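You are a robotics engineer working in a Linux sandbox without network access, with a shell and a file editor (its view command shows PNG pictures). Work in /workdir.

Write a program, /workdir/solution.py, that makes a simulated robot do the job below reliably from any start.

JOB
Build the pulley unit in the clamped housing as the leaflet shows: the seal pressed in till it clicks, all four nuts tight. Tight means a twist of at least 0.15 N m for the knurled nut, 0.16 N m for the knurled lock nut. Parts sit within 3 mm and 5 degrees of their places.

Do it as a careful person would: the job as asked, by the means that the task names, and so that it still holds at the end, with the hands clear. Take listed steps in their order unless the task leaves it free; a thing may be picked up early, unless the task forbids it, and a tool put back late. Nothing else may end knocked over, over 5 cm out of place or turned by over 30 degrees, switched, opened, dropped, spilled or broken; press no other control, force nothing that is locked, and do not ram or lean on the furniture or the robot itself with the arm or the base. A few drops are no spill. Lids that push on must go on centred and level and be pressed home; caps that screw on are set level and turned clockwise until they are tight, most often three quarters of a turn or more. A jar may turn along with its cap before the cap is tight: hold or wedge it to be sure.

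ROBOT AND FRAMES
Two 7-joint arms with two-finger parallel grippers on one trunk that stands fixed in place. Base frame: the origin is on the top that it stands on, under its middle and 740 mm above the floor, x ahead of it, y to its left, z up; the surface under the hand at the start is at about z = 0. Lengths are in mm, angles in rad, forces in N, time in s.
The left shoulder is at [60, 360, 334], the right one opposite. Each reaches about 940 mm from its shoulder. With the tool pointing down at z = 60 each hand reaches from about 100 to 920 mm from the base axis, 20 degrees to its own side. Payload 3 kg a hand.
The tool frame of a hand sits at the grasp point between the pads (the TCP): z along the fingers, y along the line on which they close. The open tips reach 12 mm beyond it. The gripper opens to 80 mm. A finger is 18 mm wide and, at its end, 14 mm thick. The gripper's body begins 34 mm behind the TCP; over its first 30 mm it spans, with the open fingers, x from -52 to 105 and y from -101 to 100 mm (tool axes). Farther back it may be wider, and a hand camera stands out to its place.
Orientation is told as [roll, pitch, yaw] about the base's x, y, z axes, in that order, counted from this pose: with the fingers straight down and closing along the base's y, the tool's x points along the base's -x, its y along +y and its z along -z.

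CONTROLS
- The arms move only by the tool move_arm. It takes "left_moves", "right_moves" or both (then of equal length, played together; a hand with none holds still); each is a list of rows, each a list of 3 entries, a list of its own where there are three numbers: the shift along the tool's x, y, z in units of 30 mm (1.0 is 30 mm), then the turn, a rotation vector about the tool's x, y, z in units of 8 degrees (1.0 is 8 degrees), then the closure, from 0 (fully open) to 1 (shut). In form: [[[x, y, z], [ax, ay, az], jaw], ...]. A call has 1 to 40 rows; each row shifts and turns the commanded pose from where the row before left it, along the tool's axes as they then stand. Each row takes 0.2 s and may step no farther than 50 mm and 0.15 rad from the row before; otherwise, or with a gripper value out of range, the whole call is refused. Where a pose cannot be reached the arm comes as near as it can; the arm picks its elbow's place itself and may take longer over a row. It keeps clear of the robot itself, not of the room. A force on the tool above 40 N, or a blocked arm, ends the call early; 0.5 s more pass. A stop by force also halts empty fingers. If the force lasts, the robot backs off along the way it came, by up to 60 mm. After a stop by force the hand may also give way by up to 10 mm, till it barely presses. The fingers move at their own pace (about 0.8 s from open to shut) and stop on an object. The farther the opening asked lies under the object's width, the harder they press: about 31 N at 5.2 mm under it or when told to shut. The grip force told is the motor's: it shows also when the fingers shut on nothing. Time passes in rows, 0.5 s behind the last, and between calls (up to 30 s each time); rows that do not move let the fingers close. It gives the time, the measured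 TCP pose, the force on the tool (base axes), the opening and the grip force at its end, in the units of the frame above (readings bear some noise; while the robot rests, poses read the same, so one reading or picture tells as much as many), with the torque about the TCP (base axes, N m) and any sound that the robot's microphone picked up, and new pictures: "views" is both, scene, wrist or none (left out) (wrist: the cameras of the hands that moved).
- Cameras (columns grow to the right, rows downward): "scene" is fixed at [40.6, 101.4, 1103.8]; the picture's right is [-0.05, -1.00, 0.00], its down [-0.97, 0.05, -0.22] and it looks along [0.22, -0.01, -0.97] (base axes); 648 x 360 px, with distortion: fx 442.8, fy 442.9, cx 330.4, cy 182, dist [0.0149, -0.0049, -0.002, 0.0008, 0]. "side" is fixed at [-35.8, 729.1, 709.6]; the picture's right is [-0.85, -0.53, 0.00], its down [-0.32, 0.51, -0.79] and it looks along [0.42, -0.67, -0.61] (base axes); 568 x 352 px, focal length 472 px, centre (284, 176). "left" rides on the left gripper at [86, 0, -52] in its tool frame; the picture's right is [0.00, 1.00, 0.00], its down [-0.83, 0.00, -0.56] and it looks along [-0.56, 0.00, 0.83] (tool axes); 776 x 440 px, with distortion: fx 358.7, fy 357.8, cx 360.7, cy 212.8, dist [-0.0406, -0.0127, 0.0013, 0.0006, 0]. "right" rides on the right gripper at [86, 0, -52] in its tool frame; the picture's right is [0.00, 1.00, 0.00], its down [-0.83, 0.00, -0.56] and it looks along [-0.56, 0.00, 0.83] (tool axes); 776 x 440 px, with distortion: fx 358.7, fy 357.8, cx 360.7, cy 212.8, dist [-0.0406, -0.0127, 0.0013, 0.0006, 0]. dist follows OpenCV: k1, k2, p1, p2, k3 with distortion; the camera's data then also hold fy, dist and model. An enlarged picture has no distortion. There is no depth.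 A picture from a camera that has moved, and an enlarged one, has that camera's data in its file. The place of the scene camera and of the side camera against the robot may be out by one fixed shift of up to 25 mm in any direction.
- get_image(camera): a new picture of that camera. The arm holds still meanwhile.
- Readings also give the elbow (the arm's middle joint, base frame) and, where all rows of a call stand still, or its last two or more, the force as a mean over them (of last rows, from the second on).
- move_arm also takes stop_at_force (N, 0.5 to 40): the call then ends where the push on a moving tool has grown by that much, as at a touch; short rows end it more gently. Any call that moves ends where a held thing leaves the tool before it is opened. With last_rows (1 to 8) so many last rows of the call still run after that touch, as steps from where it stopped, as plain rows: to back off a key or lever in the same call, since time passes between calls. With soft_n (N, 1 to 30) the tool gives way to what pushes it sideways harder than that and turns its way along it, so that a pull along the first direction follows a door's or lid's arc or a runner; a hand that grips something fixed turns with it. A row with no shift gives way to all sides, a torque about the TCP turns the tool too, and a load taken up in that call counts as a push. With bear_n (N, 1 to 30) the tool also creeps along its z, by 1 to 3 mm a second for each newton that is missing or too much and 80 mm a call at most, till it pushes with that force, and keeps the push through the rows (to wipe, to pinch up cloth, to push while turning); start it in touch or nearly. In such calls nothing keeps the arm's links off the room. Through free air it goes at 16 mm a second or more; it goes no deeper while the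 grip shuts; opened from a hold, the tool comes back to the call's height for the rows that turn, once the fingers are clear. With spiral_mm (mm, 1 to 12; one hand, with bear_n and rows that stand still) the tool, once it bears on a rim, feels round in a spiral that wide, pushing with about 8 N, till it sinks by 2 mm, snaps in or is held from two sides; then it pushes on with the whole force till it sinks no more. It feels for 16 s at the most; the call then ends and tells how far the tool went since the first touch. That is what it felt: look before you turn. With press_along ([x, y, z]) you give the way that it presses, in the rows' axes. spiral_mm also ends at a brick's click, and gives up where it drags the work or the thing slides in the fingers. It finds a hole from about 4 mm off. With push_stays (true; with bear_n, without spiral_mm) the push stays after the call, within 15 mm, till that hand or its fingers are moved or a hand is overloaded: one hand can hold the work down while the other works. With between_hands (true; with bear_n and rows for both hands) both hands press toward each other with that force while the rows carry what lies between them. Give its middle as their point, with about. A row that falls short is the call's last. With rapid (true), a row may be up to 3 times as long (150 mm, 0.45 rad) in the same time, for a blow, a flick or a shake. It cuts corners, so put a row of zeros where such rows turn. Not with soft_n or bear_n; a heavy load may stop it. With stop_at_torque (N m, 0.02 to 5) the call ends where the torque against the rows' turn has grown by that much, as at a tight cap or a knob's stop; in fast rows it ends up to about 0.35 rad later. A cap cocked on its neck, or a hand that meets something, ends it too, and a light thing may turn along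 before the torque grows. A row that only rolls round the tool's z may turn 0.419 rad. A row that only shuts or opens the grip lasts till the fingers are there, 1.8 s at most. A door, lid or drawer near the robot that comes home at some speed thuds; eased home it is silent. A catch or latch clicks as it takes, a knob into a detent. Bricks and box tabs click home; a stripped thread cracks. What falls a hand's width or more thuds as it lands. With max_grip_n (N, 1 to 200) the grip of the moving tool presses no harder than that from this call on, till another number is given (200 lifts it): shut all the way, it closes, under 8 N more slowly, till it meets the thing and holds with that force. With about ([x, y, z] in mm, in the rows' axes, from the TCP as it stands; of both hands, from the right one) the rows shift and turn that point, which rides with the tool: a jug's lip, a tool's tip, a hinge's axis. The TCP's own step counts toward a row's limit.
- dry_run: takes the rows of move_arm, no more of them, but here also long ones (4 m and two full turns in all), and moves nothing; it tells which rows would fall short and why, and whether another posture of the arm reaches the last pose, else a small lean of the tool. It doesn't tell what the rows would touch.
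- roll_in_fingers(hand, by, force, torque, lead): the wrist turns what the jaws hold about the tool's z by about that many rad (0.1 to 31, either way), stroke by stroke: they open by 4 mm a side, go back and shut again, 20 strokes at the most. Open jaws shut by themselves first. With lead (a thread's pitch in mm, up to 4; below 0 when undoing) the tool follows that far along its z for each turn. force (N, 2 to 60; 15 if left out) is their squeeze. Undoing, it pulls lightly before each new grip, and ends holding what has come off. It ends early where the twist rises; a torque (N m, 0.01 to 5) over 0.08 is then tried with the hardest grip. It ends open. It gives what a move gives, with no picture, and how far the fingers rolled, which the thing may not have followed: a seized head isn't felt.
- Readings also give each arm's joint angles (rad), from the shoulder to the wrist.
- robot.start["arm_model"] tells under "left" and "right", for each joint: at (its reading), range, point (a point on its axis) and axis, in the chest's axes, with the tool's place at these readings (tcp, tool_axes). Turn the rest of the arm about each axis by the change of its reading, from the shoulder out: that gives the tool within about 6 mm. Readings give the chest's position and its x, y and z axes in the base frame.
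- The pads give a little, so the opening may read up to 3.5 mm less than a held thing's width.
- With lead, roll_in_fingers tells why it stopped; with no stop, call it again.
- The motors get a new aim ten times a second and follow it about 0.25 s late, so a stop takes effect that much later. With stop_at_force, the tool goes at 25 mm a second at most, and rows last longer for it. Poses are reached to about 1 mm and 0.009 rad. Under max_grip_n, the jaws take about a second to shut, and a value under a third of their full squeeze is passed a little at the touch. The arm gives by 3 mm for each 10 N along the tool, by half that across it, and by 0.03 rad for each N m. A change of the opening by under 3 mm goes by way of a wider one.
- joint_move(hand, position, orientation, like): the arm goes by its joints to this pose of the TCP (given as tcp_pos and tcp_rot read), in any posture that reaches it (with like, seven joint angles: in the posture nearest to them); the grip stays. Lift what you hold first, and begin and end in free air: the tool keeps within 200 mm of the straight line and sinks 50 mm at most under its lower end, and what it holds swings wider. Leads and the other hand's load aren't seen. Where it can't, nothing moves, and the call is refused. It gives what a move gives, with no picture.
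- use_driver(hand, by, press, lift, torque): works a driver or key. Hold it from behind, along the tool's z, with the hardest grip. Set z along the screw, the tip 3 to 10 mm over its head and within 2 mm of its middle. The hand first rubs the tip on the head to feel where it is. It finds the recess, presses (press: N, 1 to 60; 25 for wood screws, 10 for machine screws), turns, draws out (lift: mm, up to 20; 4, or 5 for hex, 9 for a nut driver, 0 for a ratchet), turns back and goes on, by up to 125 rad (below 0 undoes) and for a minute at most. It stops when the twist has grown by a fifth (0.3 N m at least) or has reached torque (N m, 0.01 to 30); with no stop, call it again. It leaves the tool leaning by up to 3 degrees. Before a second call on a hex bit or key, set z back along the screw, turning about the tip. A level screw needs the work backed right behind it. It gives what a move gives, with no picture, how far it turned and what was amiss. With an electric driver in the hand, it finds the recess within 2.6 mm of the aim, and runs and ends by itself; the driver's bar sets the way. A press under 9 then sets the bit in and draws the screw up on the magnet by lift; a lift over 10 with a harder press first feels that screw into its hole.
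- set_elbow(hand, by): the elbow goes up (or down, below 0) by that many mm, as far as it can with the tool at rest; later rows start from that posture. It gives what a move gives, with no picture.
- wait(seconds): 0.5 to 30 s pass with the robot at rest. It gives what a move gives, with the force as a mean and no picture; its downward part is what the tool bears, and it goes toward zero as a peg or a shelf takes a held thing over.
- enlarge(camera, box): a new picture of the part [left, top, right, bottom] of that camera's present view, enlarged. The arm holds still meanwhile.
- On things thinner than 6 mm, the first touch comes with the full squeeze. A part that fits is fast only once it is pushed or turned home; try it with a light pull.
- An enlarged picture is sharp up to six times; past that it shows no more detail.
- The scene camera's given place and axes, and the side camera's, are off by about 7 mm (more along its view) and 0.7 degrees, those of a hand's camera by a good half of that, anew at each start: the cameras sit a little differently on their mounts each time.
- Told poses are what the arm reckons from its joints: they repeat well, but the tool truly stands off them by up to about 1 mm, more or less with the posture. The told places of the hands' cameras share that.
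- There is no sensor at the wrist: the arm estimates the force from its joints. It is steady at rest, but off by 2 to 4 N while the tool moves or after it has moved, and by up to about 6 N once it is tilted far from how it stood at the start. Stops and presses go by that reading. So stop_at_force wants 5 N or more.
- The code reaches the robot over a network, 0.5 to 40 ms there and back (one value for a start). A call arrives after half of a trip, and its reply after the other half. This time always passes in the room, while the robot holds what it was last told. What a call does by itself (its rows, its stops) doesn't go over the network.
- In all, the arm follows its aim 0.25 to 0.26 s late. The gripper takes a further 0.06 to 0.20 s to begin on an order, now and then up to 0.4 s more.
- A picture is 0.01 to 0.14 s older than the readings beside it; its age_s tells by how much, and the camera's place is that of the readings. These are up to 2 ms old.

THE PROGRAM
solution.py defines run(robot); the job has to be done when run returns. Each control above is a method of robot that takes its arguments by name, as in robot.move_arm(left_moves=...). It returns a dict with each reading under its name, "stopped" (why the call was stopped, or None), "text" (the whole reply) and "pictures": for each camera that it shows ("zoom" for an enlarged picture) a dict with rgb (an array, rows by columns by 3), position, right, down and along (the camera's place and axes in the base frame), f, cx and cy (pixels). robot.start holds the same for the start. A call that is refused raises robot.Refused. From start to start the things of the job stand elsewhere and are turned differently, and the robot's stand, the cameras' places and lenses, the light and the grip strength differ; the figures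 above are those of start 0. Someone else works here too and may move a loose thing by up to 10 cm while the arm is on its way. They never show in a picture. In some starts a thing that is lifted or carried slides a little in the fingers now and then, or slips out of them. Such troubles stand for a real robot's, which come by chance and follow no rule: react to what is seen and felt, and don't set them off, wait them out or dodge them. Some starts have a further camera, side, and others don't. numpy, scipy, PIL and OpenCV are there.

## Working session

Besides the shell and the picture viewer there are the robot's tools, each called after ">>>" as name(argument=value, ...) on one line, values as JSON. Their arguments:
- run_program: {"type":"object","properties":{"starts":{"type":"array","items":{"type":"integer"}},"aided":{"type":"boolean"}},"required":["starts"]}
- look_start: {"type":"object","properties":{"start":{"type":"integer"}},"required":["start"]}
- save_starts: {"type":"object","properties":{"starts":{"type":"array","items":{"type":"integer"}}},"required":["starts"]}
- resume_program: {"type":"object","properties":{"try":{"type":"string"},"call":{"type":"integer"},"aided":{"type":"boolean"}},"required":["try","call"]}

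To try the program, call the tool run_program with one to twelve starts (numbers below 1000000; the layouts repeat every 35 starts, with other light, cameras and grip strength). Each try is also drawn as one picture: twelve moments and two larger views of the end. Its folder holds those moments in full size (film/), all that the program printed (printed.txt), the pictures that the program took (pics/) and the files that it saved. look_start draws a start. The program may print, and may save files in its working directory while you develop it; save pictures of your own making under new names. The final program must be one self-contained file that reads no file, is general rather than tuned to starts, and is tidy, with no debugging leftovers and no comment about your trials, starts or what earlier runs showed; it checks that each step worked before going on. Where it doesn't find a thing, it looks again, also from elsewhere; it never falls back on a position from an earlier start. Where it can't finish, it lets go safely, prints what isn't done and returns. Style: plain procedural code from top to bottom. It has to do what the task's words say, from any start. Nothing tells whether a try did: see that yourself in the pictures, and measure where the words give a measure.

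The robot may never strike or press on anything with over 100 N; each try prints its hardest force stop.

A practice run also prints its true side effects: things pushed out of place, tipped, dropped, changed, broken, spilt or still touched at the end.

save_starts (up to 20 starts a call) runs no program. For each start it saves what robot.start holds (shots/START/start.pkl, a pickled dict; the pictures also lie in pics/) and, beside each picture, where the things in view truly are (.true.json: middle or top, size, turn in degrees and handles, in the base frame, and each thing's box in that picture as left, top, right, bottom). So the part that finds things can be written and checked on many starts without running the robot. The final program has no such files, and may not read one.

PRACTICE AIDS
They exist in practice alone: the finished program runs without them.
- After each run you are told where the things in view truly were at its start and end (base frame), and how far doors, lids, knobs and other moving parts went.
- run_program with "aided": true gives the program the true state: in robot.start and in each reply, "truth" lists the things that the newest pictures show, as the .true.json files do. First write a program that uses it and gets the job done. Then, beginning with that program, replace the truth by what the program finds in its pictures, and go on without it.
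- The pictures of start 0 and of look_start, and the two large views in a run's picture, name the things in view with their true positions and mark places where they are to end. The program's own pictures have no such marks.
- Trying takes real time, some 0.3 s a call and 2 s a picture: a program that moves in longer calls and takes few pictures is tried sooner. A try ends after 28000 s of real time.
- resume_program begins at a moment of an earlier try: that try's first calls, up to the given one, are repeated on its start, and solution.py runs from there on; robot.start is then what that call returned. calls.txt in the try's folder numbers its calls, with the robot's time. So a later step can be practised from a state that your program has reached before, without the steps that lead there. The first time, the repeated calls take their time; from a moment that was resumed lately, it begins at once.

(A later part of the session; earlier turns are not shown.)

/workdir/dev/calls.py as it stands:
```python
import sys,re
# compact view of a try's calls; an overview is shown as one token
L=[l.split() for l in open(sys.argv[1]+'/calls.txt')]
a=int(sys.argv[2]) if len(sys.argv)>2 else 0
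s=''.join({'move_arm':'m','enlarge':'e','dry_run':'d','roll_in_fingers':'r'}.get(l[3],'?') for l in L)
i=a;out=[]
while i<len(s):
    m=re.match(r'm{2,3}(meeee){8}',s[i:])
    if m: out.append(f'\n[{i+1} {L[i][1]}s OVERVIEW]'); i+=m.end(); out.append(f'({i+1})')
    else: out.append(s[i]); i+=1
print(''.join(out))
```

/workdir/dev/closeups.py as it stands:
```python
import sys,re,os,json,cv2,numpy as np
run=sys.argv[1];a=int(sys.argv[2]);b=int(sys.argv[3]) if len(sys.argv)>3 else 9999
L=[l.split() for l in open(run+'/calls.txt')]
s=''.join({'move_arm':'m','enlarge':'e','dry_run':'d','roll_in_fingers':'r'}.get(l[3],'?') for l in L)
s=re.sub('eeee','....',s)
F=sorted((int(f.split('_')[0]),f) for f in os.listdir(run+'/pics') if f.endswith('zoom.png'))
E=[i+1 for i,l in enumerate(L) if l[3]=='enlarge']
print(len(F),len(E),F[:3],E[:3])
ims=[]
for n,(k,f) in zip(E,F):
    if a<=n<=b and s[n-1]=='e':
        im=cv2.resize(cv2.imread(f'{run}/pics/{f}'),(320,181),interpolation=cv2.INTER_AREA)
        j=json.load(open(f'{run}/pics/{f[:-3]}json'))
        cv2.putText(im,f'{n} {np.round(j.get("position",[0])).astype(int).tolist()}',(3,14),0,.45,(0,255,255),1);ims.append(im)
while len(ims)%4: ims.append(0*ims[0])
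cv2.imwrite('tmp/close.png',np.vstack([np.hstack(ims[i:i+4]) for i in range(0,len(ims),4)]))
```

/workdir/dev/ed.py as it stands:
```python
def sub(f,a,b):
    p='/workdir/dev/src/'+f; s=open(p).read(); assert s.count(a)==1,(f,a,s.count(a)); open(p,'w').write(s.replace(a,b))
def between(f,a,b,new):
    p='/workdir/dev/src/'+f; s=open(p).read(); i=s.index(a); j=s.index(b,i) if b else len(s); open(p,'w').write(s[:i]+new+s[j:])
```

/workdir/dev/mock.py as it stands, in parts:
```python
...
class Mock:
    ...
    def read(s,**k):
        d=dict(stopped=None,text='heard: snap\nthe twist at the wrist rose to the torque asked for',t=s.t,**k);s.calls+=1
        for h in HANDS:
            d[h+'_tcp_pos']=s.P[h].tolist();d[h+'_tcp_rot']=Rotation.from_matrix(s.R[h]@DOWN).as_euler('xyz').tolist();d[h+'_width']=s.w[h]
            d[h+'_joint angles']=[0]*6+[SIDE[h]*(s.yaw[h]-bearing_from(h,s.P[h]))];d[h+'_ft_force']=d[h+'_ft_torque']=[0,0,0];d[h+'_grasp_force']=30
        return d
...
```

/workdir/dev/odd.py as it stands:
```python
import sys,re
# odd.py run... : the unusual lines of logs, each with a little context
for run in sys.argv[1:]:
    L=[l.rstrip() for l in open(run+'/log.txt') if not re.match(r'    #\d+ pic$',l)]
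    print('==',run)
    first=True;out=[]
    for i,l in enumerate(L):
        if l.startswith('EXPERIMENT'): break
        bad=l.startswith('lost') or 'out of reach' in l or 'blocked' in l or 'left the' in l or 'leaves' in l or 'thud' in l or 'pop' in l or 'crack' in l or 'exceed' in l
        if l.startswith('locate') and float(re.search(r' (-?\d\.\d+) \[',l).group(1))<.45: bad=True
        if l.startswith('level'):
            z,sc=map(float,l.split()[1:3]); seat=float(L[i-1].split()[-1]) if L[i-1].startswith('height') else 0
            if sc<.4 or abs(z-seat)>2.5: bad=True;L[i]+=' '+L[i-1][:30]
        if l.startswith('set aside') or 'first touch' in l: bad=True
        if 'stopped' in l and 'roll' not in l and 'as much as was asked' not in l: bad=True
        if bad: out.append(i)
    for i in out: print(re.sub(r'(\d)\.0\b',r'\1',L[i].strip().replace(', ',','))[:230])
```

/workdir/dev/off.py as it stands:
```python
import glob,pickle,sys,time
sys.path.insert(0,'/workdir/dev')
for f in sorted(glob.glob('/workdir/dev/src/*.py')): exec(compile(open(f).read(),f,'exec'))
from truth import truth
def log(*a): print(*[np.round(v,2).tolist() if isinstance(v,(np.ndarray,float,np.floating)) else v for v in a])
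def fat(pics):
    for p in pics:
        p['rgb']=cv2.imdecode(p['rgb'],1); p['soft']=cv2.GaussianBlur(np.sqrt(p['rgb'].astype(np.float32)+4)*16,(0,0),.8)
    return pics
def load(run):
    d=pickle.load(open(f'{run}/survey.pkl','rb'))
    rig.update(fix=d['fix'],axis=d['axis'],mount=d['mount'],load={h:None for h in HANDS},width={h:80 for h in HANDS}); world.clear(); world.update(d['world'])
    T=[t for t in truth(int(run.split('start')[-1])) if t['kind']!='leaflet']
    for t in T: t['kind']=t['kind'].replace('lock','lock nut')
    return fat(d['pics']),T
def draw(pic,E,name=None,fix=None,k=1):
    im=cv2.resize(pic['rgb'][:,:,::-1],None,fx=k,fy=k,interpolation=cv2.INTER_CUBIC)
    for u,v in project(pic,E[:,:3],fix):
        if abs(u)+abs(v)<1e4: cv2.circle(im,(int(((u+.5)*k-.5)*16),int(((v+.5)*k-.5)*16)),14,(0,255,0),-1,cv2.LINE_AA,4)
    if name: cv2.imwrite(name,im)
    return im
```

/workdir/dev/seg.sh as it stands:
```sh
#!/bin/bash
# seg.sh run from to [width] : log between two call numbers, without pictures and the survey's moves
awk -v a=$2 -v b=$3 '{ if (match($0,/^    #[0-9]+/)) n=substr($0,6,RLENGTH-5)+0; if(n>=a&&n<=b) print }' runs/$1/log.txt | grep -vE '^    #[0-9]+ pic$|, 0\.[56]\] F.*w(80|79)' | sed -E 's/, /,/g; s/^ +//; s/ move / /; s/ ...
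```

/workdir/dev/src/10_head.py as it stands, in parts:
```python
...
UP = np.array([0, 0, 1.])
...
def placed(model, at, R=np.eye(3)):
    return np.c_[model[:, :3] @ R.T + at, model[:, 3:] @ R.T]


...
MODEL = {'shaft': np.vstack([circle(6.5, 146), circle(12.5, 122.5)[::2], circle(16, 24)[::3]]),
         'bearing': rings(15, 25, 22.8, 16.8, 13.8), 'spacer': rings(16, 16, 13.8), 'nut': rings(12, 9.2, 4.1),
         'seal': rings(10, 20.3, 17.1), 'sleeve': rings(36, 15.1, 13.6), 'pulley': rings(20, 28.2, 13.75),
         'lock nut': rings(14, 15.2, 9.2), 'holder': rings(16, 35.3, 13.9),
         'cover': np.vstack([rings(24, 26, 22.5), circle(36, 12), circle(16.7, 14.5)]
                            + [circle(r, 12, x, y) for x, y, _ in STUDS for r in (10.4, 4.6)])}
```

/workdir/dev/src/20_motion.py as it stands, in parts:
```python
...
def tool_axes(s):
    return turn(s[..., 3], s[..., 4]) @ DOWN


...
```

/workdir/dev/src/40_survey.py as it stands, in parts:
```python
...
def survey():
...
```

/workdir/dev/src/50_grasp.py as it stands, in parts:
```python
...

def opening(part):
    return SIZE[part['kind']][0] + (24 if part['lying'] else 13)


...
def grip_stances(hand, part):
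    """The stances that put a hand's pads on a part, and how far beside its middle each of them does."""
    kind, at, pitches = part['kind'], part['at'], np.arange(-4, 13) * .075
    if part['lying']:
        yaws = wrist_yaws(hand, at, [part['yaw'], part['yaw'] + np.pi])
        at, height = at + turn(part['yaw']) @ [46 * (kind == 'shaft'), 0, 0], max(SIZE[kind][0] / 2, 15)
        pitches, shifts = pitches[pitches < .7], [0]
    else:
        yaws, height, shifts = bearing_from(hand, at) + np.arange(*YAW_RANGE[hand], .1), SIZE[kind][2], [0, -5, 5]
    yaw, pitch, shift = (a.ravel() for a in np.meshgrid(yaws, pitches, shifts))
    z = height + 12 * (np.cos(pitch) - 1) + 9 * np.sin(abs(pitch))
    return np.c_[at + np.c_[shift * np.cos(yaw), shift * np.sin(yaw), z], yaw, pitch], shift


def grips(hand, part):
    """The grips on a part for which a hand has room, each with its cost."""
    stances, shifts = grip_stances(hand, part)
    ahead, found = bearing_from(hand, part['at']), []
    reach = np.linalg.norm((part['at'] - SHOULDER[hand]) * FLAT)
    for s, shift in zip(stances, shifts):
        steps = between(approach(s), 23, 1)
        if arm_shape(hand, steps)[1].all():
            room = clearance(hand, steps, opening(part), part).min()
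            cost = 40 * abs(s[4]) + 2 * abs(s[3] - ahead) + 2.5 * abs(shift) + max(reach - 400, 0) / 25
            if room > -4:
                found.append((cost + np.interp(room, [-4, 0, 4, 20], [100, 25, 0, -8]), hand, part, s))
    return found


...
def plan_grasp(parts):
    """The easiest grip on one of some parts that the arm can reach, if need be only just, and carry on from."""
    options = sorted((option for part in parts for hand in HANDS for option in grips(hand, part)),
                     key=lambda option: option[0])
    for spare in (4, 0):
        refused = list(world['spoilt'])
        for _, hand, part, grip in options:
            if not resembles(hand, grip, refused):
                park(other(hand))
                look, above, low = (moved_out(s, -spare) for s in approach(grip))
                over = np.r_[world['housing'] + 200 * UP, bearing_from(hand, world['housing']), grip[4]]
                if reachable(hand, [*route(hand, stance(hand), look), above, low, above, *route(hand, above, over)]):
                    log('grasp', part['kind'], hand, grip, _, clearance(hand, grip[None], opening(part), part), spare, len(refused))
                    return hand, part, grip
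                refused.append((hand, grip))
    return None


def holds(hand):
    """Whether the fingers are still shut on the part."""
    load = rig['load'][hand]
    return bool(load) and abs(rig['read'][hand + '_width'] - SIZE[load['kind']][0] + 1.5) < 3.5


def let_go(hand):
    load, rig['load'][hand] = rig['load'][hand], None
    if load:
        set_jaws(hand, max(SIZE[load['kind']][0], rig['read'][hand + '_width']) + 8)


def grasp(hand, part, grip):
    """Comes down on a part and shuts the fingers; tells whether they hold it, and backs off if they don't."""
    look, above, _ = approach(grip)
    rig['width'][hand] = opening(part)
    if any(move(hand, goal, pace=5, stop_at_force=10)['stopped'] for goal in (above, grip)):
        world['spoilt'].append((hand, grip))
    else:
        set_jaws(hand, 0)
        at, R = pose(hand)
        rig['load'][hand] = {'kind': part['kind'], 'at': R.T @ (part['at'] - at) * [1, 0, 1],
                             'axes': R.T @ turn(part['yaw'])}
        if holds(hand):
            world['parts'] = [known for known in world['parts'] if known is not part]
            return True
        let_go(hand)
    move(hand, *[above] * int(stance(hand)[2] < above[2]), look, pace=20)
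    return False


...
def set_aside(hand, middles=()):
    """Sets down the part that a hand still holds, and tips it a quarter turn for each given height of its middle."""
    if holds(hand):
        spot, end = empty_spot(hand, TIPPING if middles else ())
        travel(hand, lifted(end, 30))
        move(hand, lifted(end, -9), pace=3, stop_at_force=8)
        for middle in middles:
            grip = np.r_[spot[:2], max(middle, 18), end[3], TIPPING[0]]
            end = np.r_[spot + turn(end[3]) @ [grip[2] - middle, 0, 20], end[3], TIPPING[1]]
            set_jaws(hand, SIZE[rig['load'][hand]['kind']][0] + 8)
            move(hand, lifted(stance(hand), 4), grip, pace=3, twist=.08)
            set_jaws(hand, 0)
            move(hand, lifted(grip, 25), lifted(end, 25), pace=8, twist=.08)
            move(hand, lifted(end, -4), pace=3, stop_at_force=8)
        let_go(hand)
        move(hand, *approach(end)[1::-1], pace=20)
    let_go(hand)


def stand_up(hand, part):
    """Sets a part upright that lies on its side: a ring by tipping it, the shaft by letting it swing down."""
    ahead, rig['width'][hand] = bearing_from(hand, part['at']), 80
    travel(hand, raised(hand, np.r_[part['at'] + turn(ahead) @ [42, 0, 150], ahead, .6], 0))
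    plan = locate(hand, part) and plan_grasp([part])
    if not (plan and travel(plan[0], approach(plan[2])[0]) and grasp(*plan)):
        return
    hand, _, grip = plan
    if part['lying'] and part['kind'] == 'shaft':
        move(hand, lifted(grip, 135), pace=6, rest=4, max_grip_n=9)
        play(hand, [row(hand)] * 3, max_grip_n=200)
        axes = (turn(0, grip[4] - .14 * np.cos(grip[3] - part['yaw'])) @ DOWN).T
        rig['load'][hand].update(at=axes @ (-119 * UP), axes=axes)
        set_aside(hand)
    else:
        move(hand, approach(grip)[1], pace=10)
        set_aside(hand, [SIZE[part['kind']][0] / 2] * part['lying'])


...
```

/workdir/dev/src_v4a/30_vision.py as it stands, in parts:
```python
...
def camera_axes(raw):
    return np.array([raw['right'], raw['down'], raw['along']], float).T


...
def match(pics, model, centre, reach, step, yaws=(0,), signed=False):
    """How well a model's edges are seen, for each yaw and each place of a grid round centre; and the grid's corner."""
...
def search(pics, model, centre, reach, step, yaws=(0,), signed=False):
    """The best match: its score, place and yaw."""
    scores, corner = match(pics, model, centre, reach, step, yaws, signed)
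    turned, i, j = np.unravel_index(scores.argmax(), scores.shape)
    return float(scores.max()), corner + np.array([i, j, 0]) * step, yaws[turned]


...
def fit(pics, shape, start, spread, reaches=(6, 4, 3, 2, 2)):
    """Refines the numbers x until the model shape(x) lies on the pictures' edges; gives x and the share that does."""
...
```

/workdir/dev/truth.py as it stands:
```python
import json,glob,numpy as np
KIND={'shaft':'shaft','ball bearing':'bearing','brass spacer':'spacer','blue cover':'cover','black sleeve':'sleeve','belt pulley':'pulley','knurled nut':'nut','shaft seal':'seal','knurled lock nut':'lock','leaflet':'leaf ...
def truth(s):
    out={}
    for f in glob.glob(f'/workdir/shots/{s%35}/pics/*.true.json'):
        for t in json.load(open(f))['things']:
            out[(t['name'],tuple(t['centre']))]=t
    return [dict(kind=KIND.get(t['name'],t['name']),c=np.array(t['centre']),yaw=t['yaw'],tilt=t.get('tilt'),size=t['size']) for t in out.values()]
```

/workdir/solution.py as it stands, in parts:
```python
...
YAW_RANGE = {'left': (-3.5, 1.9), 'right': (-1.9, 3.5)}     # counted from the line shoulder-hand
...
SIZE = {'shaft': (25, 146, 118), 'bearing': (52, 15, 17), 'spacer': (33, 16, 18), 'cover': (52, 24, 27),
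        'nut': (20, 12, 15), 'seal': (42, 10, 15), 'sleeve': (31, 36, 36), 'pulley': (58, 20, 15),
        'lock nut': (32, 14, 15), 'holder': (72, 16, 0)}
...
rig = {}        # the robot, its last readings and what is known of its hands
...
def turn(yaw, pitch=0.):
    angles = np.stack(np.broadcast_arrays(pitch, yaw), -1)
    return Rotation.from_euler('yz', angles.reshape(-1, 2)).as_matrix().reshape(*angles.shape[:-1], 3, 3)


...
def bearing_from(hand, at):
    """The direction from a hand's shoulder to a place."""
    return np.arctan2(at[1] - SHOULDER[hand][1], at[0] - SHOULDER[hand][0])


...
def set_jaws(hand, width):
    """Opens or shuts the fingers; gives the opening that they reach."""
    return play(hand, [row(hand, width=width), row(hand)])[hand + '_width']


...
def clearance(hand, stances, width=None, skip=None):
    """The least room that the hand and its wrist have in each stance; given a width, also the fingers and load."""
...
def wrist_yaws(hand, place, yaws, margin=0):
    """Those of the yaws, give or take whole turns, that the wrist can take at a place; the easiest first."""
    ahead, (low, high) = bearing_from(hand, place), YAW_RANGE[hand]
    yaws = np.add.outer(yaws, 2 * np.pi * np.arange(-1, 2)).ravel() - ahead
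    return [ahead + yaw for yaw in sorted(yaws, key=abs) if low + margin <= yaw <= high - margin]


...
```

View /workdir/tmp/close.png

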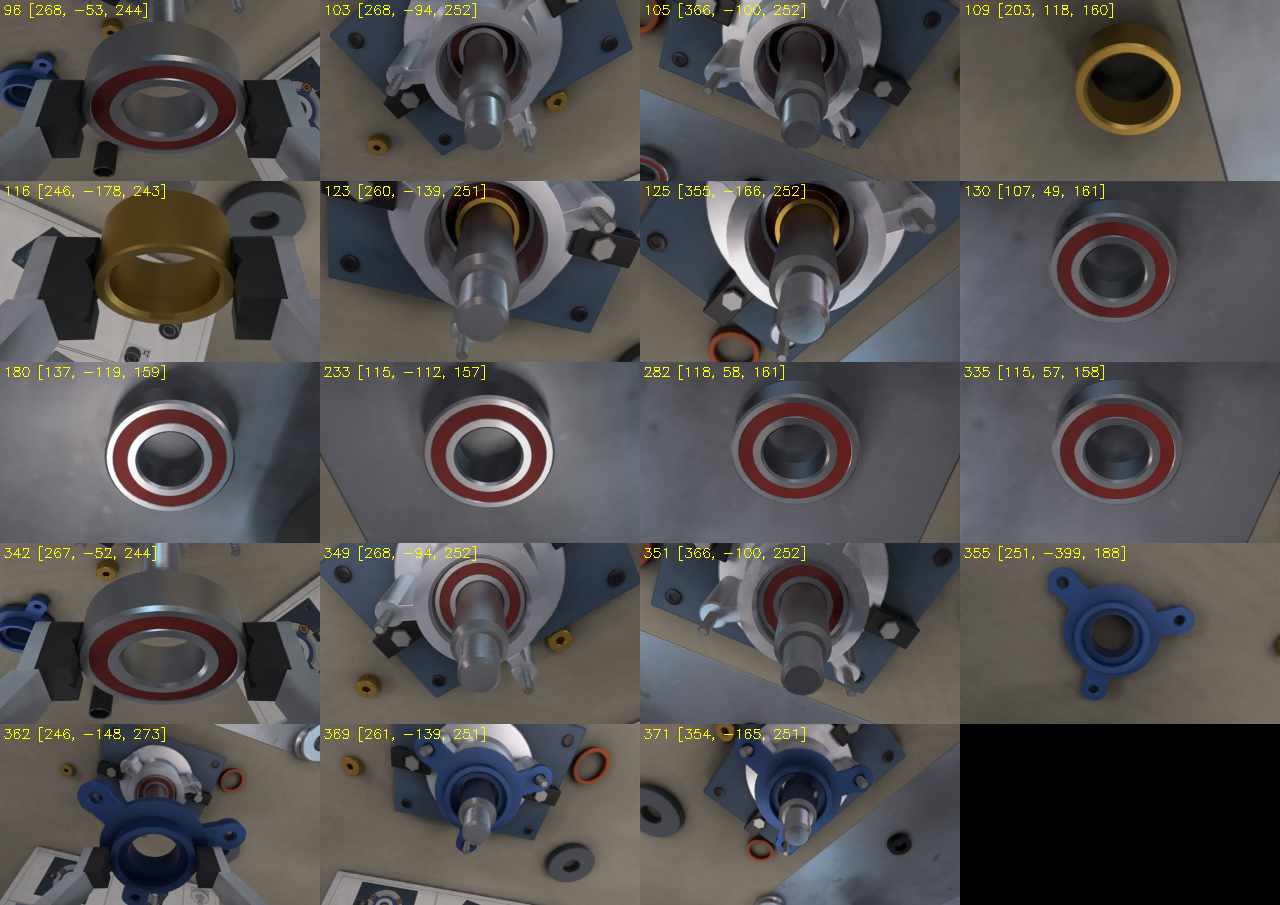

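```bash
cd /workdir; cp -r dev/src dev/src_v4b; python - <<'E'
exec(open('dev/ed.py').read())
f='50_grasp.py'
sub(f,'''def opening(part):
    return SIZE[part['kind']][0] + (24 if part['lying'] else 13)
''','''def by_faces(part, grip):
    """Whether a grip takes a lying ring by its faces and not by its rim."""
    return bool(part['lying'] and abs(np.sin(grip[3] - part['yaw'])) > .7)


def girth(part, grip):
    return SIZE[part['kind']][by_faces(part, grip)]


def opening(part, grip):
    return girth(part, grip) + (24 if part['lying'] and part['kind'] == 'shaft' else 13)
''')
between(f,"    kind, at, pitches = part['kind']","    yaw, pitch, shift =",'''    kind, at, pitches, shifts = part['kind'], part['at'], np.arange(-4, 13) * .075, [0, -5, 5]
    yaws, height = bearing_from(hand, at) + np.arange(*YAW_RANGE[hand], .1), SIZE[kind][2]
    if part['lying']:
        yaws = wrist_yaws(hand, at, part['yaw'] + np.arange(0, 4, 1 + (kind == 'shaft')) * np.pi / 2)
        height, pitches = max(SIZE[kind][0] / 2, 15), pitches[pitches < .7]
        if kind == 'shaft':
            at, shifts = at + turn(part['yaw']) @ [46, 0, 0], [0]
''')
sub(f,"room = clearance(hand, steps, opening(part), part).min()","room = clearance(hand, steps, opening(part, s), part).min()")
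sub(f,"""            if room > -4:
                found.append((cost + np.interp(room, [-4, 0, 4, 20], [100, 25, 0, -8]), hand, part, s))""",
"""            cost += 60 * by_faces(part, s) + np.interp(room, [-4, 0, 4, 20], [100, 25, 0, -8])
            if room > -4:
                found.append((cost, hand, part, s))""")
sub(f,"clearance(hand, grip[None], opening(part), part)","clearance(hand, grip[None], opening(part, grip), part)")
sub(f,"abs(rig['read'][hand + '_width'] - SIZE[load['kind']][0] + 1.5) < 3.5","abs(rig['read'][hand + '_width'] - load['width'] + 1.5) < 3.5")
sub(f,"set_jaws(hand, max(SIZE[load['kind']][0], rig['read'][hand + '_width']) + 8)","set_jaws(hand, max(load['width'], rig['read'][hand + '_width']) + 8)")
sub(f,"rig['width'][hand] = opening(part)","rig['width'][hand] = opening(part, grip)")
sub(f,"""{'kind': part['kind'], 'at': R.T @ (part['at'] - at) * [1, 0, 1],
                             'axes': R.T @ turn(part['yaw'])}""","""{'kind': part['kind'], 'width': girth(part, grip),
                             'at': R.T @ (part['at'] - at) * [1, 0, 1], 'axes': R.T @ turn(part['yaw'])}""")
sub(f,"set_jaws(hand, SIZE[rig['load'][hand]['kind']][0] + 8)","set_jaws(hand, rig['load'][hand]['width'] + 8)")
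sub(f,'''    """Sets a part upright that lies on its side: a ring by tipping it, the shaft by letting it swing down."""''',
'''    """Sets a part upright that lies on its side: a ring by tipping it, the shaft by letting it swing down.

    A ring that is so hemmed in that only its faces can be gripped is just moved into the open.
    """''')
sub(f,"set_aside(hand, [SIZE[part['kind']][0] / 2] * part['lying'])","set_aside(hand, [SIZE[part['kind']][0] / 2] * (part['lying'] and not by_faces(part, grip)))")
E
dev/mk.sh </dev/null; python -c "import ast;ast.parse(open('solution.py').read())"; timeout 200 python dev/mock.py 29 | tail -2
```

```text
The pulley unit is built.
29 663s 277 (4.8, 'cover', 'right', [253.0, -187.0, 36.0]) sha p0.45 r107 bea p0.07 r44 cov p0.15 r28 nut p0.15 r49 cpu69
```

>>> run_program(starts=[204,206,199,207])

```text
start 204: the program ran to its end; ended at 664 s after 555 calls; force stops 0; side effects: none; picture: runs/036_start204/film.png
truly, at the start (base frame, mm): shaft middle [225.0, 249.0, 73.0], turned -148.0 degrees; ball bearing middle [264.0, 162.0, 8.0], turned -28.0 degrees; ball bearing middle [435.0, -28.0, 8.0], turned 168.0 degrees; brass spacer middle [458.0, 72.0, 8.0], turned -34.0 degrees; blue cover middle [257.0, -198.0, 12.0], turned -159.0 degrees; black sleeve middle [422.0, -196.0, 18.0], turned 60.0 degrees; belt pulley middle [518.0, 366.0, 10.0], turned -64.0 degrees; knurled nut middle [229.0, 69.0, 6.0], turned 1.0 degrees; knurled nut middle [313.0, -301.0, 6.0], turned -125.0 degrees; knurled nut middle [489.0, -309.0, 6.0], turned -27.0 degrees; shaft seal middle [485.0, -385.0, 5.0], turned -134.0 degrees; knurled lock nut middle [473.0, -127.0, 7.0], turned -171.0 degrees; leaflet middle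 [619.0, -28.0, 133.0], turned -92.0 degrees; shaft holder middle [420.0, 149.0, 8.0], turned -90.0 degrees
truly, at the end (base frame, mm): shaft middle [316.0, -26.0, 85.0], turned 180.0 degrees; ball bearing middle [315.0, -26.0, 44.0], turned -43.0 degrees; ball bearing middle [315.0, -26.0, 75.0], turned 178.0 degrees; brass spacer middle [315.0, -26.0, 59.0], turned -60.0 degrees; blue cover middle [329.0, -28.0, 106.0], turned -86.0 degrees; black sleeve middle [422.0, -196.0, 18.0], turned 60.0 degrees; belt pulley middle [518.0, 366.0, 10.0], turned -64.0 degrees; knurled nut middle [229.0, 69.0, 6.0], turned 1.0 degrees; knurled nut middle [313.0, -301.0, 6.0], turned -125.0 degrees; knurled nut middle [489.0, -309.0, 6.0], turned -27.0 degrees; shaft seal middle [485.0, -385.0, 5.0], turned -134.0 degrees; knurled lock nut middle [473.0, -127.0, 7.0], turned -171.0 degrees; shaft holder middle [420.0, 149.0, 8.0], turned -90.0 degrees
Not done: the cover cannot be found or picked up. Parts not fitted: cover, nut, seal, sleeve, pulley, lock nut.

start 206: the program ran to its end; ended at 1881 s after 922 calls; force stops 0; side effects: none; picture: runs/036_start206/film.png
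truly, at the start (base frame, mm): shaft middle [532.0, 187.0, 73.0], turned 6.0 degrees; ball bearing middle [113.0, -36.0, 8.0], turned -142.0 degrees; ball bearing middle [422.0, 295.0, 8.0], turned 144.0 degrees; brass spacer middle [226.0, 199.0, 8.0], turned 163.0 degrees; blue cover middle [318.0, -417.0, 12.0], turned -120.0 degrees; black sleeve middle [456.0, -496.0, 18.0], turned 132.0 degrees; belt pulley middle [180.0, 98.0, 10.0], turned -96.0 degrees; knurled nut middle [346.0, -275.0, 6.0], turned -59.0 degrees; knurled nut middle [262.0, -620.0, 6.0], turned -144.0 degrees; knurled nut middle [401.0, -101.0, 6.0], turned 56.0 degrees; shaft seal middle [278.0, 1.0, 5.0], turned -40.0 degrees; knurled lock nut middle [134.0, -154.0, 7.0], turned -71.0 degrees; leaflet middle [630.0, -112.0, 133.0], turned -91.0 degrees; shaft holder middle [420.0, 49.0, 8.0], turned -90.0 degrees
truly, at the end (base frame, mm): shaft middle [315.0, -126.0, 85.0], turned -90.0 degrees; ball bearing middle [315.0, -126.0, 44.0], turned 84.0 degrees; brass spacer middle [315.0, -126.0, 59.0], turned 139.0 degrees; blue cover middle [327.0, -126.0, 95.0], turned -89.0 degrees; black sleeve middle [315.0, -126.0, 100.0], turned -155.0 degrees; belt pulley middle [315.0, -126.0, 128.0], turned -119.0 degrees; knurled nut middle [290.0, -83.0, 101.0], turned 36.0 degrees; knurled nut middle [365.0, -126.0, 101.0], turned -77.0 degrees; knurled nut middle [290.0, -169.0, 101.0], turned 146.0 degrees; shaft seal middle [315.0, -126.0, 105.0], turned -17.0 degrees; knurled lock nut middle [315.0, -126.0, 146.0], turned -55.0 degrees
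The pulley unit is built.

start 199: the program ran to its end; ended at 1235 s after 467 calls; force stops 0; side effects: none; picture: runs/036_start199/film.png
truly, at the start (base frame, mm): shaft middle [407.0, 184.0, 73.0], turned 100.0 degrees; ball bearing middle [121.0, -77.0, 8.0], turned 129.0 degrees; ball bearing middle [417.0, -100.0, 8.0], turned -18.0 degrees; brass spacer middle [308.0, 22.0, 8.0], turned 93.0 degrees; blue cover middle [574.0, -486.0, 12.0], turned 17.0 degrees; black sleeve middle [325.0, -295.0, 18.0], turned 79.0 degrees; belt pulley middle [161.0, 213.0, 10.0], turned -68.0 degrees; knurled nut middle [368.0, -494.0, 6.0], turned 2.0 degrees; knurled nut middle [273.0, -458.0, 6.0], turned -51.0 degrees; knurled nut middle [432.0, -486.0, 6.0], turned -156.0 degrees; shaft seal middle [444.0, -420.0, 5.0], turned 87.0 degrees; knurled lock nut middle [247.0, -362.0, 7.0], turned -159.0 degrees; leaflet middle [581.0, -159.0, 133.0], turned -93.0 degrees; shaft holder middle [420.0, 49.0, 8.0], turned -90.0 degrees
truly, at the end (base frame, mm): shaft middle [315.0, -126.0, 85.0], turned -2.0 degrees; ball bearing middle [315.0, -126.0, 44.0], turned 11.0 degrees; ball bearing middle [315.0, -126.0, 75.0], turned 39.0 degrees; brass spacer middle [315.0, -126.0, 59.0], turned 72.0 degrees; blue cover middle [309.0, -115.0, 95.0], turned 29.0 degrees; black sleeve middle [315.0, -126.0, 100.0], turned 130.0 degrees; belt pulley middle [315.0, -126.0, 128.0], turned -79.0 degrees; knurled nut middle [365.0, -126.0, 101.0], turned 45.0 degrees; knurled nut middle [290.0, -169.0, 101.0], turned -104.0 degrees; knurled nut middle [290.0, -83.0, 101.0], turned -44.0 degrees; shaft seal middle [315.0, -126.0, 105.0], turned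 119.0 degrees; knurled lock nut middle [315.0, -126.0, 146.0], turned -109.0 degrees; leaflet middle [581.0, -159.0, 133.0], turned -93.0 degrees
The pulley unit is built.

start 207: the program ran to its end; ended at 1108 s after 390 calls; force stops 0; side effects: none; picture: runs/036_start207/film.png
truly, at the start (base frame, mm): shaft middle [182.0, 176.0, 73.0], turned 21.0 degrees; ball bearing middle [440.0, 321.0, 8.0], turned -60.0 degrees; ball bearing middle [282.0, 224.0, 8.0], turned -77.0 degrees; brass spacer middle [455.0, -62.0, 8.0], turned 29.0 degrees; blue cover middle [136.0, -135.0, 12.0], turned -58.0 degrees; black sleeve middle [460.0, -396.0, 18.0], turned 0.0 degrees; belt pulley middle [241.0, 380.0, 10.0], turned 110.0 degrees; knurled nut middle [274.0, -328.0, 6.0], turned 51.0 degrees; knurled nut middle [383.0, -233.0, 6.0], turned 179.0 degrees; knurled nut middle [339.0, -214.0, 6.0], turned 147.0 degrees; shaft seal middle [341.0, 104.0, 5.0], turned 116.0 degrees; knurled lock nut middle [322.0, -412.0, 7.0], turned 84.0 degrees; leaflet middle [602.0, -30.0, 133.0], turned -87.0 degrees; shaft holder middle [420.0, 149.0, 8.0], turned -90.0 degrees
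truly, at the end (base frame, mm): shaft middle [315.0, -26.0, 85.0], turned 0.0 degrees; ball bearing middle [315.0, -26.0, 44.0], turned -110.0 degrees; ball bearing middle [315.0, -26.0, 75.0], turned -96.0 degrees; brass spacer middle [315.0, -26.0, 59.0], turned 48.0 degrees; blue cover middle [327.0, -26.0, 95.0], turned -90.0 degrees; black sleeve middle [315.0, -26.0, 100.0], turned 62.0 degrees; belt pulley middle [315.0, -26.0, 128.0], turned 39.0 degrees; knurled nut middle [290.0, -69.0, 101.0], turned -38.0 degrees; knurled nut middle [365.0, -26.0, 101.0], turned -167.0 degrees; knurled nut middle [290.0, 17.0, 101.0], turned 157.0 degrees; shaft seal middle [315.0, -26.0, 105.0], turned 141.0 degrees; knurled lock nut middle [315.0, -26.0, 146.0], turned 154.0 degrees; shaft holder middle [420.0, 149.0, 8.0], turned -90.0 degrees
The pulley unit is built.
```

```bash
cd /workdir; python dev/odd.py runs/036_start204 runs/036_start206 runs/036_start199 runs/036_start207 | cut -c1-260 | head -70; python dev/calls.py runs/036_start204 | head -8;  python dev/calls.py runs/036_start206
```

```text
== runs/036_start204
#76 123 move l [316.1,-26.4,136.8,-1.83,0.44] F[-0.2,-1.7,-3.2] T-0.16 w24.8/27.2 stopped in row 17 (left hand): the torque grew by the amount asked; the commanded pose is now the measured one
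level -1 0.39     #142 287 move l [314.7,-2
#147 300 move l [321.2,-29,123.7,-0.02,0.04] F[-1.7,1.3,3] T-0.01 w51.1/26.5 the left tool went since the first touch: [4.4,-0.9,-5.7] stopped in row 2 (left hand): it sank and bears again,or is held from two sides; the commanded 
level 106 0.21 height cover 83
locate cover 0.12 [287.65,-100.34,24.98,-98.78] 0.11 [-1.1,4.41,-0.02]
locate cover 0.13 [288.35,-94.44,24.98,-25.09] 0.17 [2.6,5.81,-0.02]
locate cover 0.15 [286.2,45.75,24.96,21.57] 0.14 [-1.05,6.5,-0.04]
== runs/036_start206
locate shaft 0.38 [530.8,189.22,-0.1,0] 0.45 [-2.45,-0.03,-0.1]
#76 130 move l [315.6,-125.7,131.6,-2.08,0] F[0,2.2,-6.8] T0.13 w24.5/29.6 stopped in row 20 (left hand): the torque grew by the amount asked; the commanded pose is now the measured one
#90 172 move l [421.3,294.7,141.1,-0.18,0] F[-1.5,2.2,-2.1] T0.14 w0/23.6 stopped in row 5 (left hand): the held thing left the tool; the commanded pose is now the measured one
lost or askew bearing
#201 383 move r [315.8,-125.4,124.3,0.28,0.22] F[2.7,1.6,2.3] T0.09 w51.1/30.2 the right tool went since the first touch: [0.4,0.2,-7.3] stopped in row 2 (right hand): it sank and bears again,or is held from two sides; the command
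#257 614 move r [289.5,-83,115.9,1.38,-0] F[0.2,2.4,0.8] T0.11 w17.9/30.3 the right tool went since the first touch: [0,0,-0.1] stopped in row 2 (right hand): it sank and bears again,or is held from two sides; the commanded pose i
#291 776 move r [400.8,-104,210.7,2.75,-0.07] F[-0.6,0.6,0.5] T0.08 w0/21.9 stopped in row 8 (right hand): the held thing left the tool; the commanded pose is now the measured one
lost or askew nut
level 94.5 0.95 height nut 101.5
lost: not on its seat nut
set aside [379.71,-379.98,15.1,-0.06,0.01] -205.88 [48.1,9.46,8.59]
#421 972 move r [298.1,-181.8,182.1,1.65,0] F[-0.2,0.9,1.7] T0.04 w0/23.2 heard: thud stopped in row 20 (right hand): the held thing left the tool; the commanded pose is now the measured one
lost or askew nut
level 91.5 0.19 height nut 101.5
#516 1078 move l [321,-264.6,149,-1.28,0.58] F[-1.5,0.9,-3.4] T0.07 w80/0 left hand out of reach,approached as far as the arm can: row 30 (row 30: the arm is stretched; short by 2 mm and 0.105 rad)
#517 1079 move l [321.6,-264.6,150,-1.27,0.58] F[1.1,3,-2.1] T0.1 w80/0.1 left hand out of reach,approached as far as the arm can: row 2 (row 2: the arm is stretched; short by 3 mm and 0.087 rad)
#518 1080 move l [320.8,-264,149.8,-1.26,0.58] F[0.7,2.2,-4.4] T0.13 w80/0.1 left hand out of reach,approached as far as the arm can: row 2 (row 2: the arm is stretched; short by 3 mm and 0.087 rad)
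set aside [374.95,340.32,14.8,-0.06,0] -205.88 [47.8,9.46,8.59]
level 93.5 0.87 height nut 101.5
lost: not on its seat nut
set aside [380.76,-380.05,15.2,-0.06,0] -205.88 [48.2,9.46,8.59]
#606 1241 move r [391.9,-380.7,45.2,-0.07,0.86] F[1.7,1,1.3] T0.06 w0/23.3 stopped in row 22 (right hand): the held thing left the tool; the commanded pose is now the measured one
level -3 0.94     #664 1314 move r [289.7,-
level 94.5 0.98 height nut 101.5
lost: not on its seat nut
set aside [379.17,-379.95,14.7,-0.06,-0] -205.88 [47.7,9.46,8.59]
== runs/036_start199
locate shaft 0.44 [406.24,184.31,0.3,-0] 0.55 [0.49,-0.44,0.3]
#76 131 move l [315.5,-126,132.9,-2.49,-0] F[0.6,-0.5,-6] T-0.14 w25/27.9 stopped in row 27 (left hand): the torque grew by the amount asked; the commanded pose is now the measured one
#90 176 move r [314.5,-126.3,191.9,0.64,0.08] F[0.7,-0.3,1.4] T0.16 w0/14.5 heard: thud stopped in row 14 (right hand): the held thing left the tool; the commanded pose is now the measured one
lost or askew bearing
#255 604 move r [290,-83.2,115.3,1.37,0] F[0.1,1.2,2.5] T0.14 w18.7/28.5 the right tool went since the first touch: [0.4,-0.5,-6.3] stopped in row 2 (right hand): it sank and bears again,or is held from two sides; the commanded po
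== runs/036_start207

[1 1.8s OVERVIEW](43)mmemememememmemememememdmemmmmdmmmmmmmmemedmemmmmdmemmmmmmemedmemmmmdmemmmmmmememdmemmmmdmemmmmmmememdmemmmmdmemmmmmmmeme
[164 320.2s OVERVIEW](206)
[206 351.1s OVERVIEW](248)
[248 380.0s OVERVIEW](290)mdme
[294 427.8s OVERVIEW](336)mdme
[340 478.2s OVERVIEW](382)
[382 511.7s OVERVIEW](424)

[1 2.0s OVERVIEW](43)mmemememememmemememememdmemmmmdmmmmmmmmememddmemmmmdm
[96 173.2s OVERVIEW](139)mdmdmemmmmdmemmmmmmememdmemmmmdmemmmmmmemedmdmemmmmdmemmmmmmememdmemmmmdmemmmmmmmemedmemmmmdmemmmmmmememmmmmmmmmmmmmmmrmmemedmemmmmdmemmmmmmmememmmmmmmmmmmmmmmrmmemedmemmmmdm
[313 777.0s OVERVIEW](356)mdmemmmmdmemmmmmmemedmmmmmdmmmmmmmmmmmmm
[396 920.0s OVERVIEW](439)mddmemmmmdm
[450 973.0s OVERVIEW](493)mmeme
[498 1022.4s OVERVIEW](540)mdmmemmmedmmmmmdmmmmmmmmm
[565 1125.3s OVERVIEW](608)mdmemmmmdmemmmmmmememdmmmmmdmmmmmmmmmmmmm
[649 1262.7s OVERVIEW](692)mdmemmmmdmemmmmmmemedmmmmmdmmmmmmmmmmmmm
[732 1392.9s OVERVIEW](775)mdmemmmmdmemmmmmmememmmmmmmmmmmmmmmmrmmemedmemmmmdmemmmmmmememmmmmmdmemmmmdmemmmmmmemedmemmmmdmemmmmmmememdmemmmmdmemmmmmmememmmmmmmmmmmmmmrmrmmemem
```

```bash
cd /workdir; dev/seg.sh 036_start204 134 163 220; python dev/closeups.py runs/036_start204 134 165
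```

```text
height bearing 67.5
level 65.5 0.62
#135 267 r [470.5,-475.9,330.3,1.57,0] F[0.2,-0.7,-0.5] T0.04 w79.4/0.1
grasp cover left [251.25,-190.25,27,-1.24,0] -0.7 [30.11] 4 0
#136 273 l [249.3,-189.7,117.8,-1.24,0] F[-2.3,-0.3,2.4] T0.07 w80/0
locate cover 0.73 [253.11,-187.06,0.01,88.06] 0.73 [1.86,3.19,0.01] 
#138 278 l [252.6,-186.8,49.8,-1.24,0] F[-0.3,-0.9,3] T-0.02 w65.1/0
#139 280 l [253.4,-186.7,26.9,-1.24,0] F[-0.9,-1.4,1.1] T0.05 w65.1/0.1
#140 281 l [253.4,-186.7,26.9,-1.24,0] F[-1,-1.3,1.9] T0.05 w51.5/27.2
#141 282 l [253.2,-187.4,48.8,-1.24,0] F[0.6,-0.6,0.6] T-0.01 w51.5/27.1
carry [315.35,-26.77,126.9,-0.02,0] [2.2]
#142 287 l [314.7,-26.1,201.9,-0.03,-0] F[-1.7,1,0.4] T0 w51.1/26.9
level -1 0.39
#144 288 l [315.1,-26.5,201.3,-0.02,0.01] F[-1.5,1.4,1] T0.1 w51.1/26.3
#145 290 l [315.6,-27.1,190.3,-0.02,-0] F[0.3,-1.2,0.7] T0.09 w51.1/26.2
#146 293 l [316.6,-28.4,131.8,-0.03,0] F[1.4,-1.9,0.8] T-0.03 w51.1/26.1 STOP14: force
#147 300 l [321.2,-29,123.7,-0.02,0.04] F[-1.7,1.3,3] T-0.01 w51.1/26.5 went: [4.4,-0.9,-5.7] STOP2: it sank and bears again,or is held from two sides
#148 301 l [321.1,-29,123.7,-0.02,0.04] F[-0.3,0,1.2] T0 w60.5/0.1
#149 302 l [320.6,-29.1,195.3,-0.02,0.04] F[-1.1,-0.3,1.3] T-0.08 w60.5/0
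#150 304 l [342,-40.5,199.5,-0.48,0] F[0.9,-1.1,1.7] T-0.09 w80/0
#152 309 l [291.2,-43,199.4,-2.59,-0] F[-0.7,-1.4,0.8] T0.04 w80/0.1
height cover 83
level 106 0.21
352 352 [(5, '005_zoom.png'), (6, '006_zoom.png'), (7, '007_zoom.png')] [4, 5, 6]
```

View /workdir/tmp/close.png

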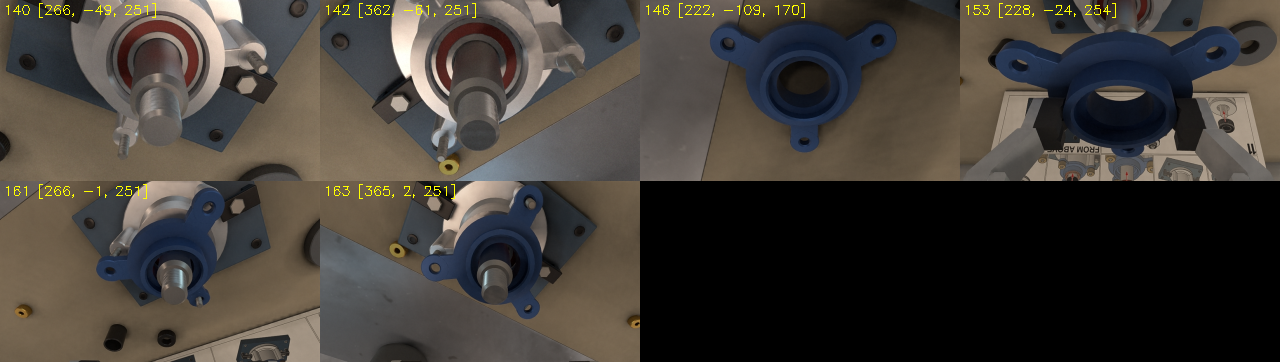

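```bash
cd /workdir; cat > tmp/cov.py <<'E'
exec(open('/workdir/dev/off.py').read())
import os,json,re,ast
def zoom(run,k,hand):
    F=sorted((int(f.split('_')[0]),f) for f in os.listdir(run+'/pics') if f.endswith('zoom.png'))
    f=f'{run}/pics/{F[k][1]}';j=json.load(open(f[:-3]+'json'));rgb=cv2.imread(f)[:,:,::-1].copy()
    return {'hand':hand,'at':np.array(j['position'],float),'axes':camera_axes(j),'f':j['f'],'centre':np.array([j['cx'],j['cy']]),'rgb':rgb,'soft':cv2.GaussianBlur(np.sqrt(rgb.astype(np.float32)+4)*16,(0,0),.8)}
def inhand(run,kind):
    L=open(run+'/log.txt').read().split('\n');k=0;cur=None;state=0
    for i,l in enumerate(L):
        if l.startswith('grasp '): cur=l.split(' left')[0].split(' right')[0][6:];hand='left' if ' left ' in l else 'right';grip=np.array(ast.literal_eval(re.search(r'\[.*?\]',l).group(0)))
        if l.startswith('carry') and cur==kind: state=1;end=np.array(ast.literal_eval(re.search(r'\[.*?\]',l).group(0)))
        if re.match(r'    #\d+ pic$',l):
            if state==1 and L[i+1].startswith('level') and ' move ' in L[i-1]:
                s=np.array(ast.literal_eval(re.search(r'\[.*?\]',L[i-1]).group(0)))
                yield hand,zoom(run,k,hand),s,end,L[i+1],any('first touch' in x or 'stopped' in x for x in L[i+1:i+6])
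            state=0;k+=1
if __name__=='__main__':
  ims=[]
  for run in sorted(glob.glob('runs/036_*'))+sorted(glob.glob('runs/028_*')):
    if not os.path.exists(run+'/survey.pkl'): continue
    d=pickle.load(open(f'{run}/survey.pkl','rb'));rig.update(fix=d['fix'])
    for hand,pic,s,end,lv,caught in inhand(run,'cover'):
        base=d['axis'][hand]+[0,0,175]+(s[:3]-end[:3]-[0,0,75])
        best=max((search([pic],MODEL['cover'],base+z*UP,3,.3,np.radians(np.arange(-10,10.1,1))) for z in range(-10,3)),key=lambda b:b[0])
        y=tool_axes(s)[:,1]
        def shape(x): return placed(MODEL['cover'],x[:3],Rotation.from_rotvec(y*x[4]/100).as_matrix()@turn(x[3]/100)),None
        x,sh=fit([pic],shape,np.r_[best[1],best[2]*100,0],[2,2,2,5,5],(12,8,6,4,3,2,2))
        print(run[5:],hand[0],lv,caught,'| search',round(best[0],2),(best[1]-base).round(1),np.degrees(best[2]).round(1),'| fit',(x[:3]-base).round(1),np.degrees(x[3:]/100).round(1),round(sh,2),'pitch',s[4],'dyaw',round(np.degrees(s[3]-end[3]),1))
        ims.append(cv2.resize(draw(pic,shape(x)[0]),(517,293),interpolation=cv2.INTER_AREA))
  cv2.imwrite('tmp/cov.png',np.vstack([np.hstack(ims[:2]),np.hstack(ims[2:4])]))
E
python tmp/cov.py
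```

```text
036_start199 r level 0 0.57 False | search 0.58 [0.3 0.3 0. ] 0.0 | fit [0.5 0.4 0.1] [0.2 0. ] 0.62 pitch 0.0 dyaw 0.0
036_start204 l level -1 0.39 True | search 0.53 [-0.6 -0.6 -1. ] 3.0 | fit [-0.8 -0.7 -0.6] [ 3.4 -0.3] 0.59 pitch -0.0 dyaw -0.6
036_start206 r level -1 0.42 True | search 0.58 [ 0.3  0.6 -1. ] 2.0 | fit [ 0.1  0.5 -0.6] [2.4 0.1] 0.56 pitch 0.22 dyaw -0.6
036_start207 l level 0 0.59 False | search 0.59 [0.3 0.3 0. ] 0.0 | fit [0.4 0.2 0.1] [0.2 0. ] 0.59 pitch -0.0 dyaw 0.0
028_start140 l level 0 0.45 False | search 0.47 [-1.5 -0.6  0. ] -1.0 | fit [-1.5 -0.5 -0.1] [-1.   0.2] 0.55 pitch -0.15 dyaw 0.0
028_start141 r level -1 0.44 False | search 0.45 [-0.3  0.9 -1. ] 0.0 | fit [-0.5  0.8 -0.8] [0.4 0.3] 0.49 pitch 0.0 dyaw 0.0
028_start143 r level -1 0.31 False | search 0.39 [ 2.1  3.  -9. ] 0.0 | fit [ 2.3  2.8 -8.5] [ 0.2 -1.3] 0.35 pitch 0.68 dyaw 0.0
028_start146 l level 1 0.47 False | search 0.5 [-0.3  0.   1. ] 0.0 | fit [0.4 0.2 0.7] [ 0.3 -0.3] 0.53 pitch -0.16 dyaw 0.0
028_start147 r level -1 0.51 False | search 0.52 [-0.3  0.6 -1. ] 0.0 | fit [-0.4  0.3 -0.5] [-0.1  0.1] 0.54 pitch 0.0 dyaw 0.0
028_start148 r level -1 0.56 False | search 0.57 [ 0.   0.9 -1. ] 0.0 | fit [ 0.   0.5 -0.6] [-0.2  0. ] 0.62 pitch 0.45 dyaw 0.6
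028_start149 r level -2 0.43 True | search 0.59 [ 0.   1.5 -2. ] 4.0 | fit [-0.1  1.2 -1.7] [ 3.5 -0.1] 0.65 pitch 0.14 dyaw 0.0
028_start150 r level 0 0.54 False | search 0.56 [-0.3 -0.6  0. ] 0.0 | fit [ 0.  -0.5 -0.2] [0.2 0. ] 0.64 pitch -0.0 dyaw -0.6
028_start155 l level 0 0.59 False | search 0.6 [0.  0.3 0. ] 0.0 | fit [-0.  -0.3 -0.2] [-0.  -0.2] 0.58 pitch -0.0 dyaw 0.0
028_start158 r level -8 0.55 False | search 0.62 [ 0.6 -0.6 -8. ] -2.0 | fit [-0.1 -0.6 -7.5] [-1.6  1.2] 0.68 pitch 0.68 dyaw 0.6
028_start173 r level 0 0.46 False | search 0.47 [-0.3  0.   0. ] 0.0 | fit [-0.1  0.2 -0.2] [ 0.  -0.1] 0.54 pitch -0.0 dyaw 0.0
```

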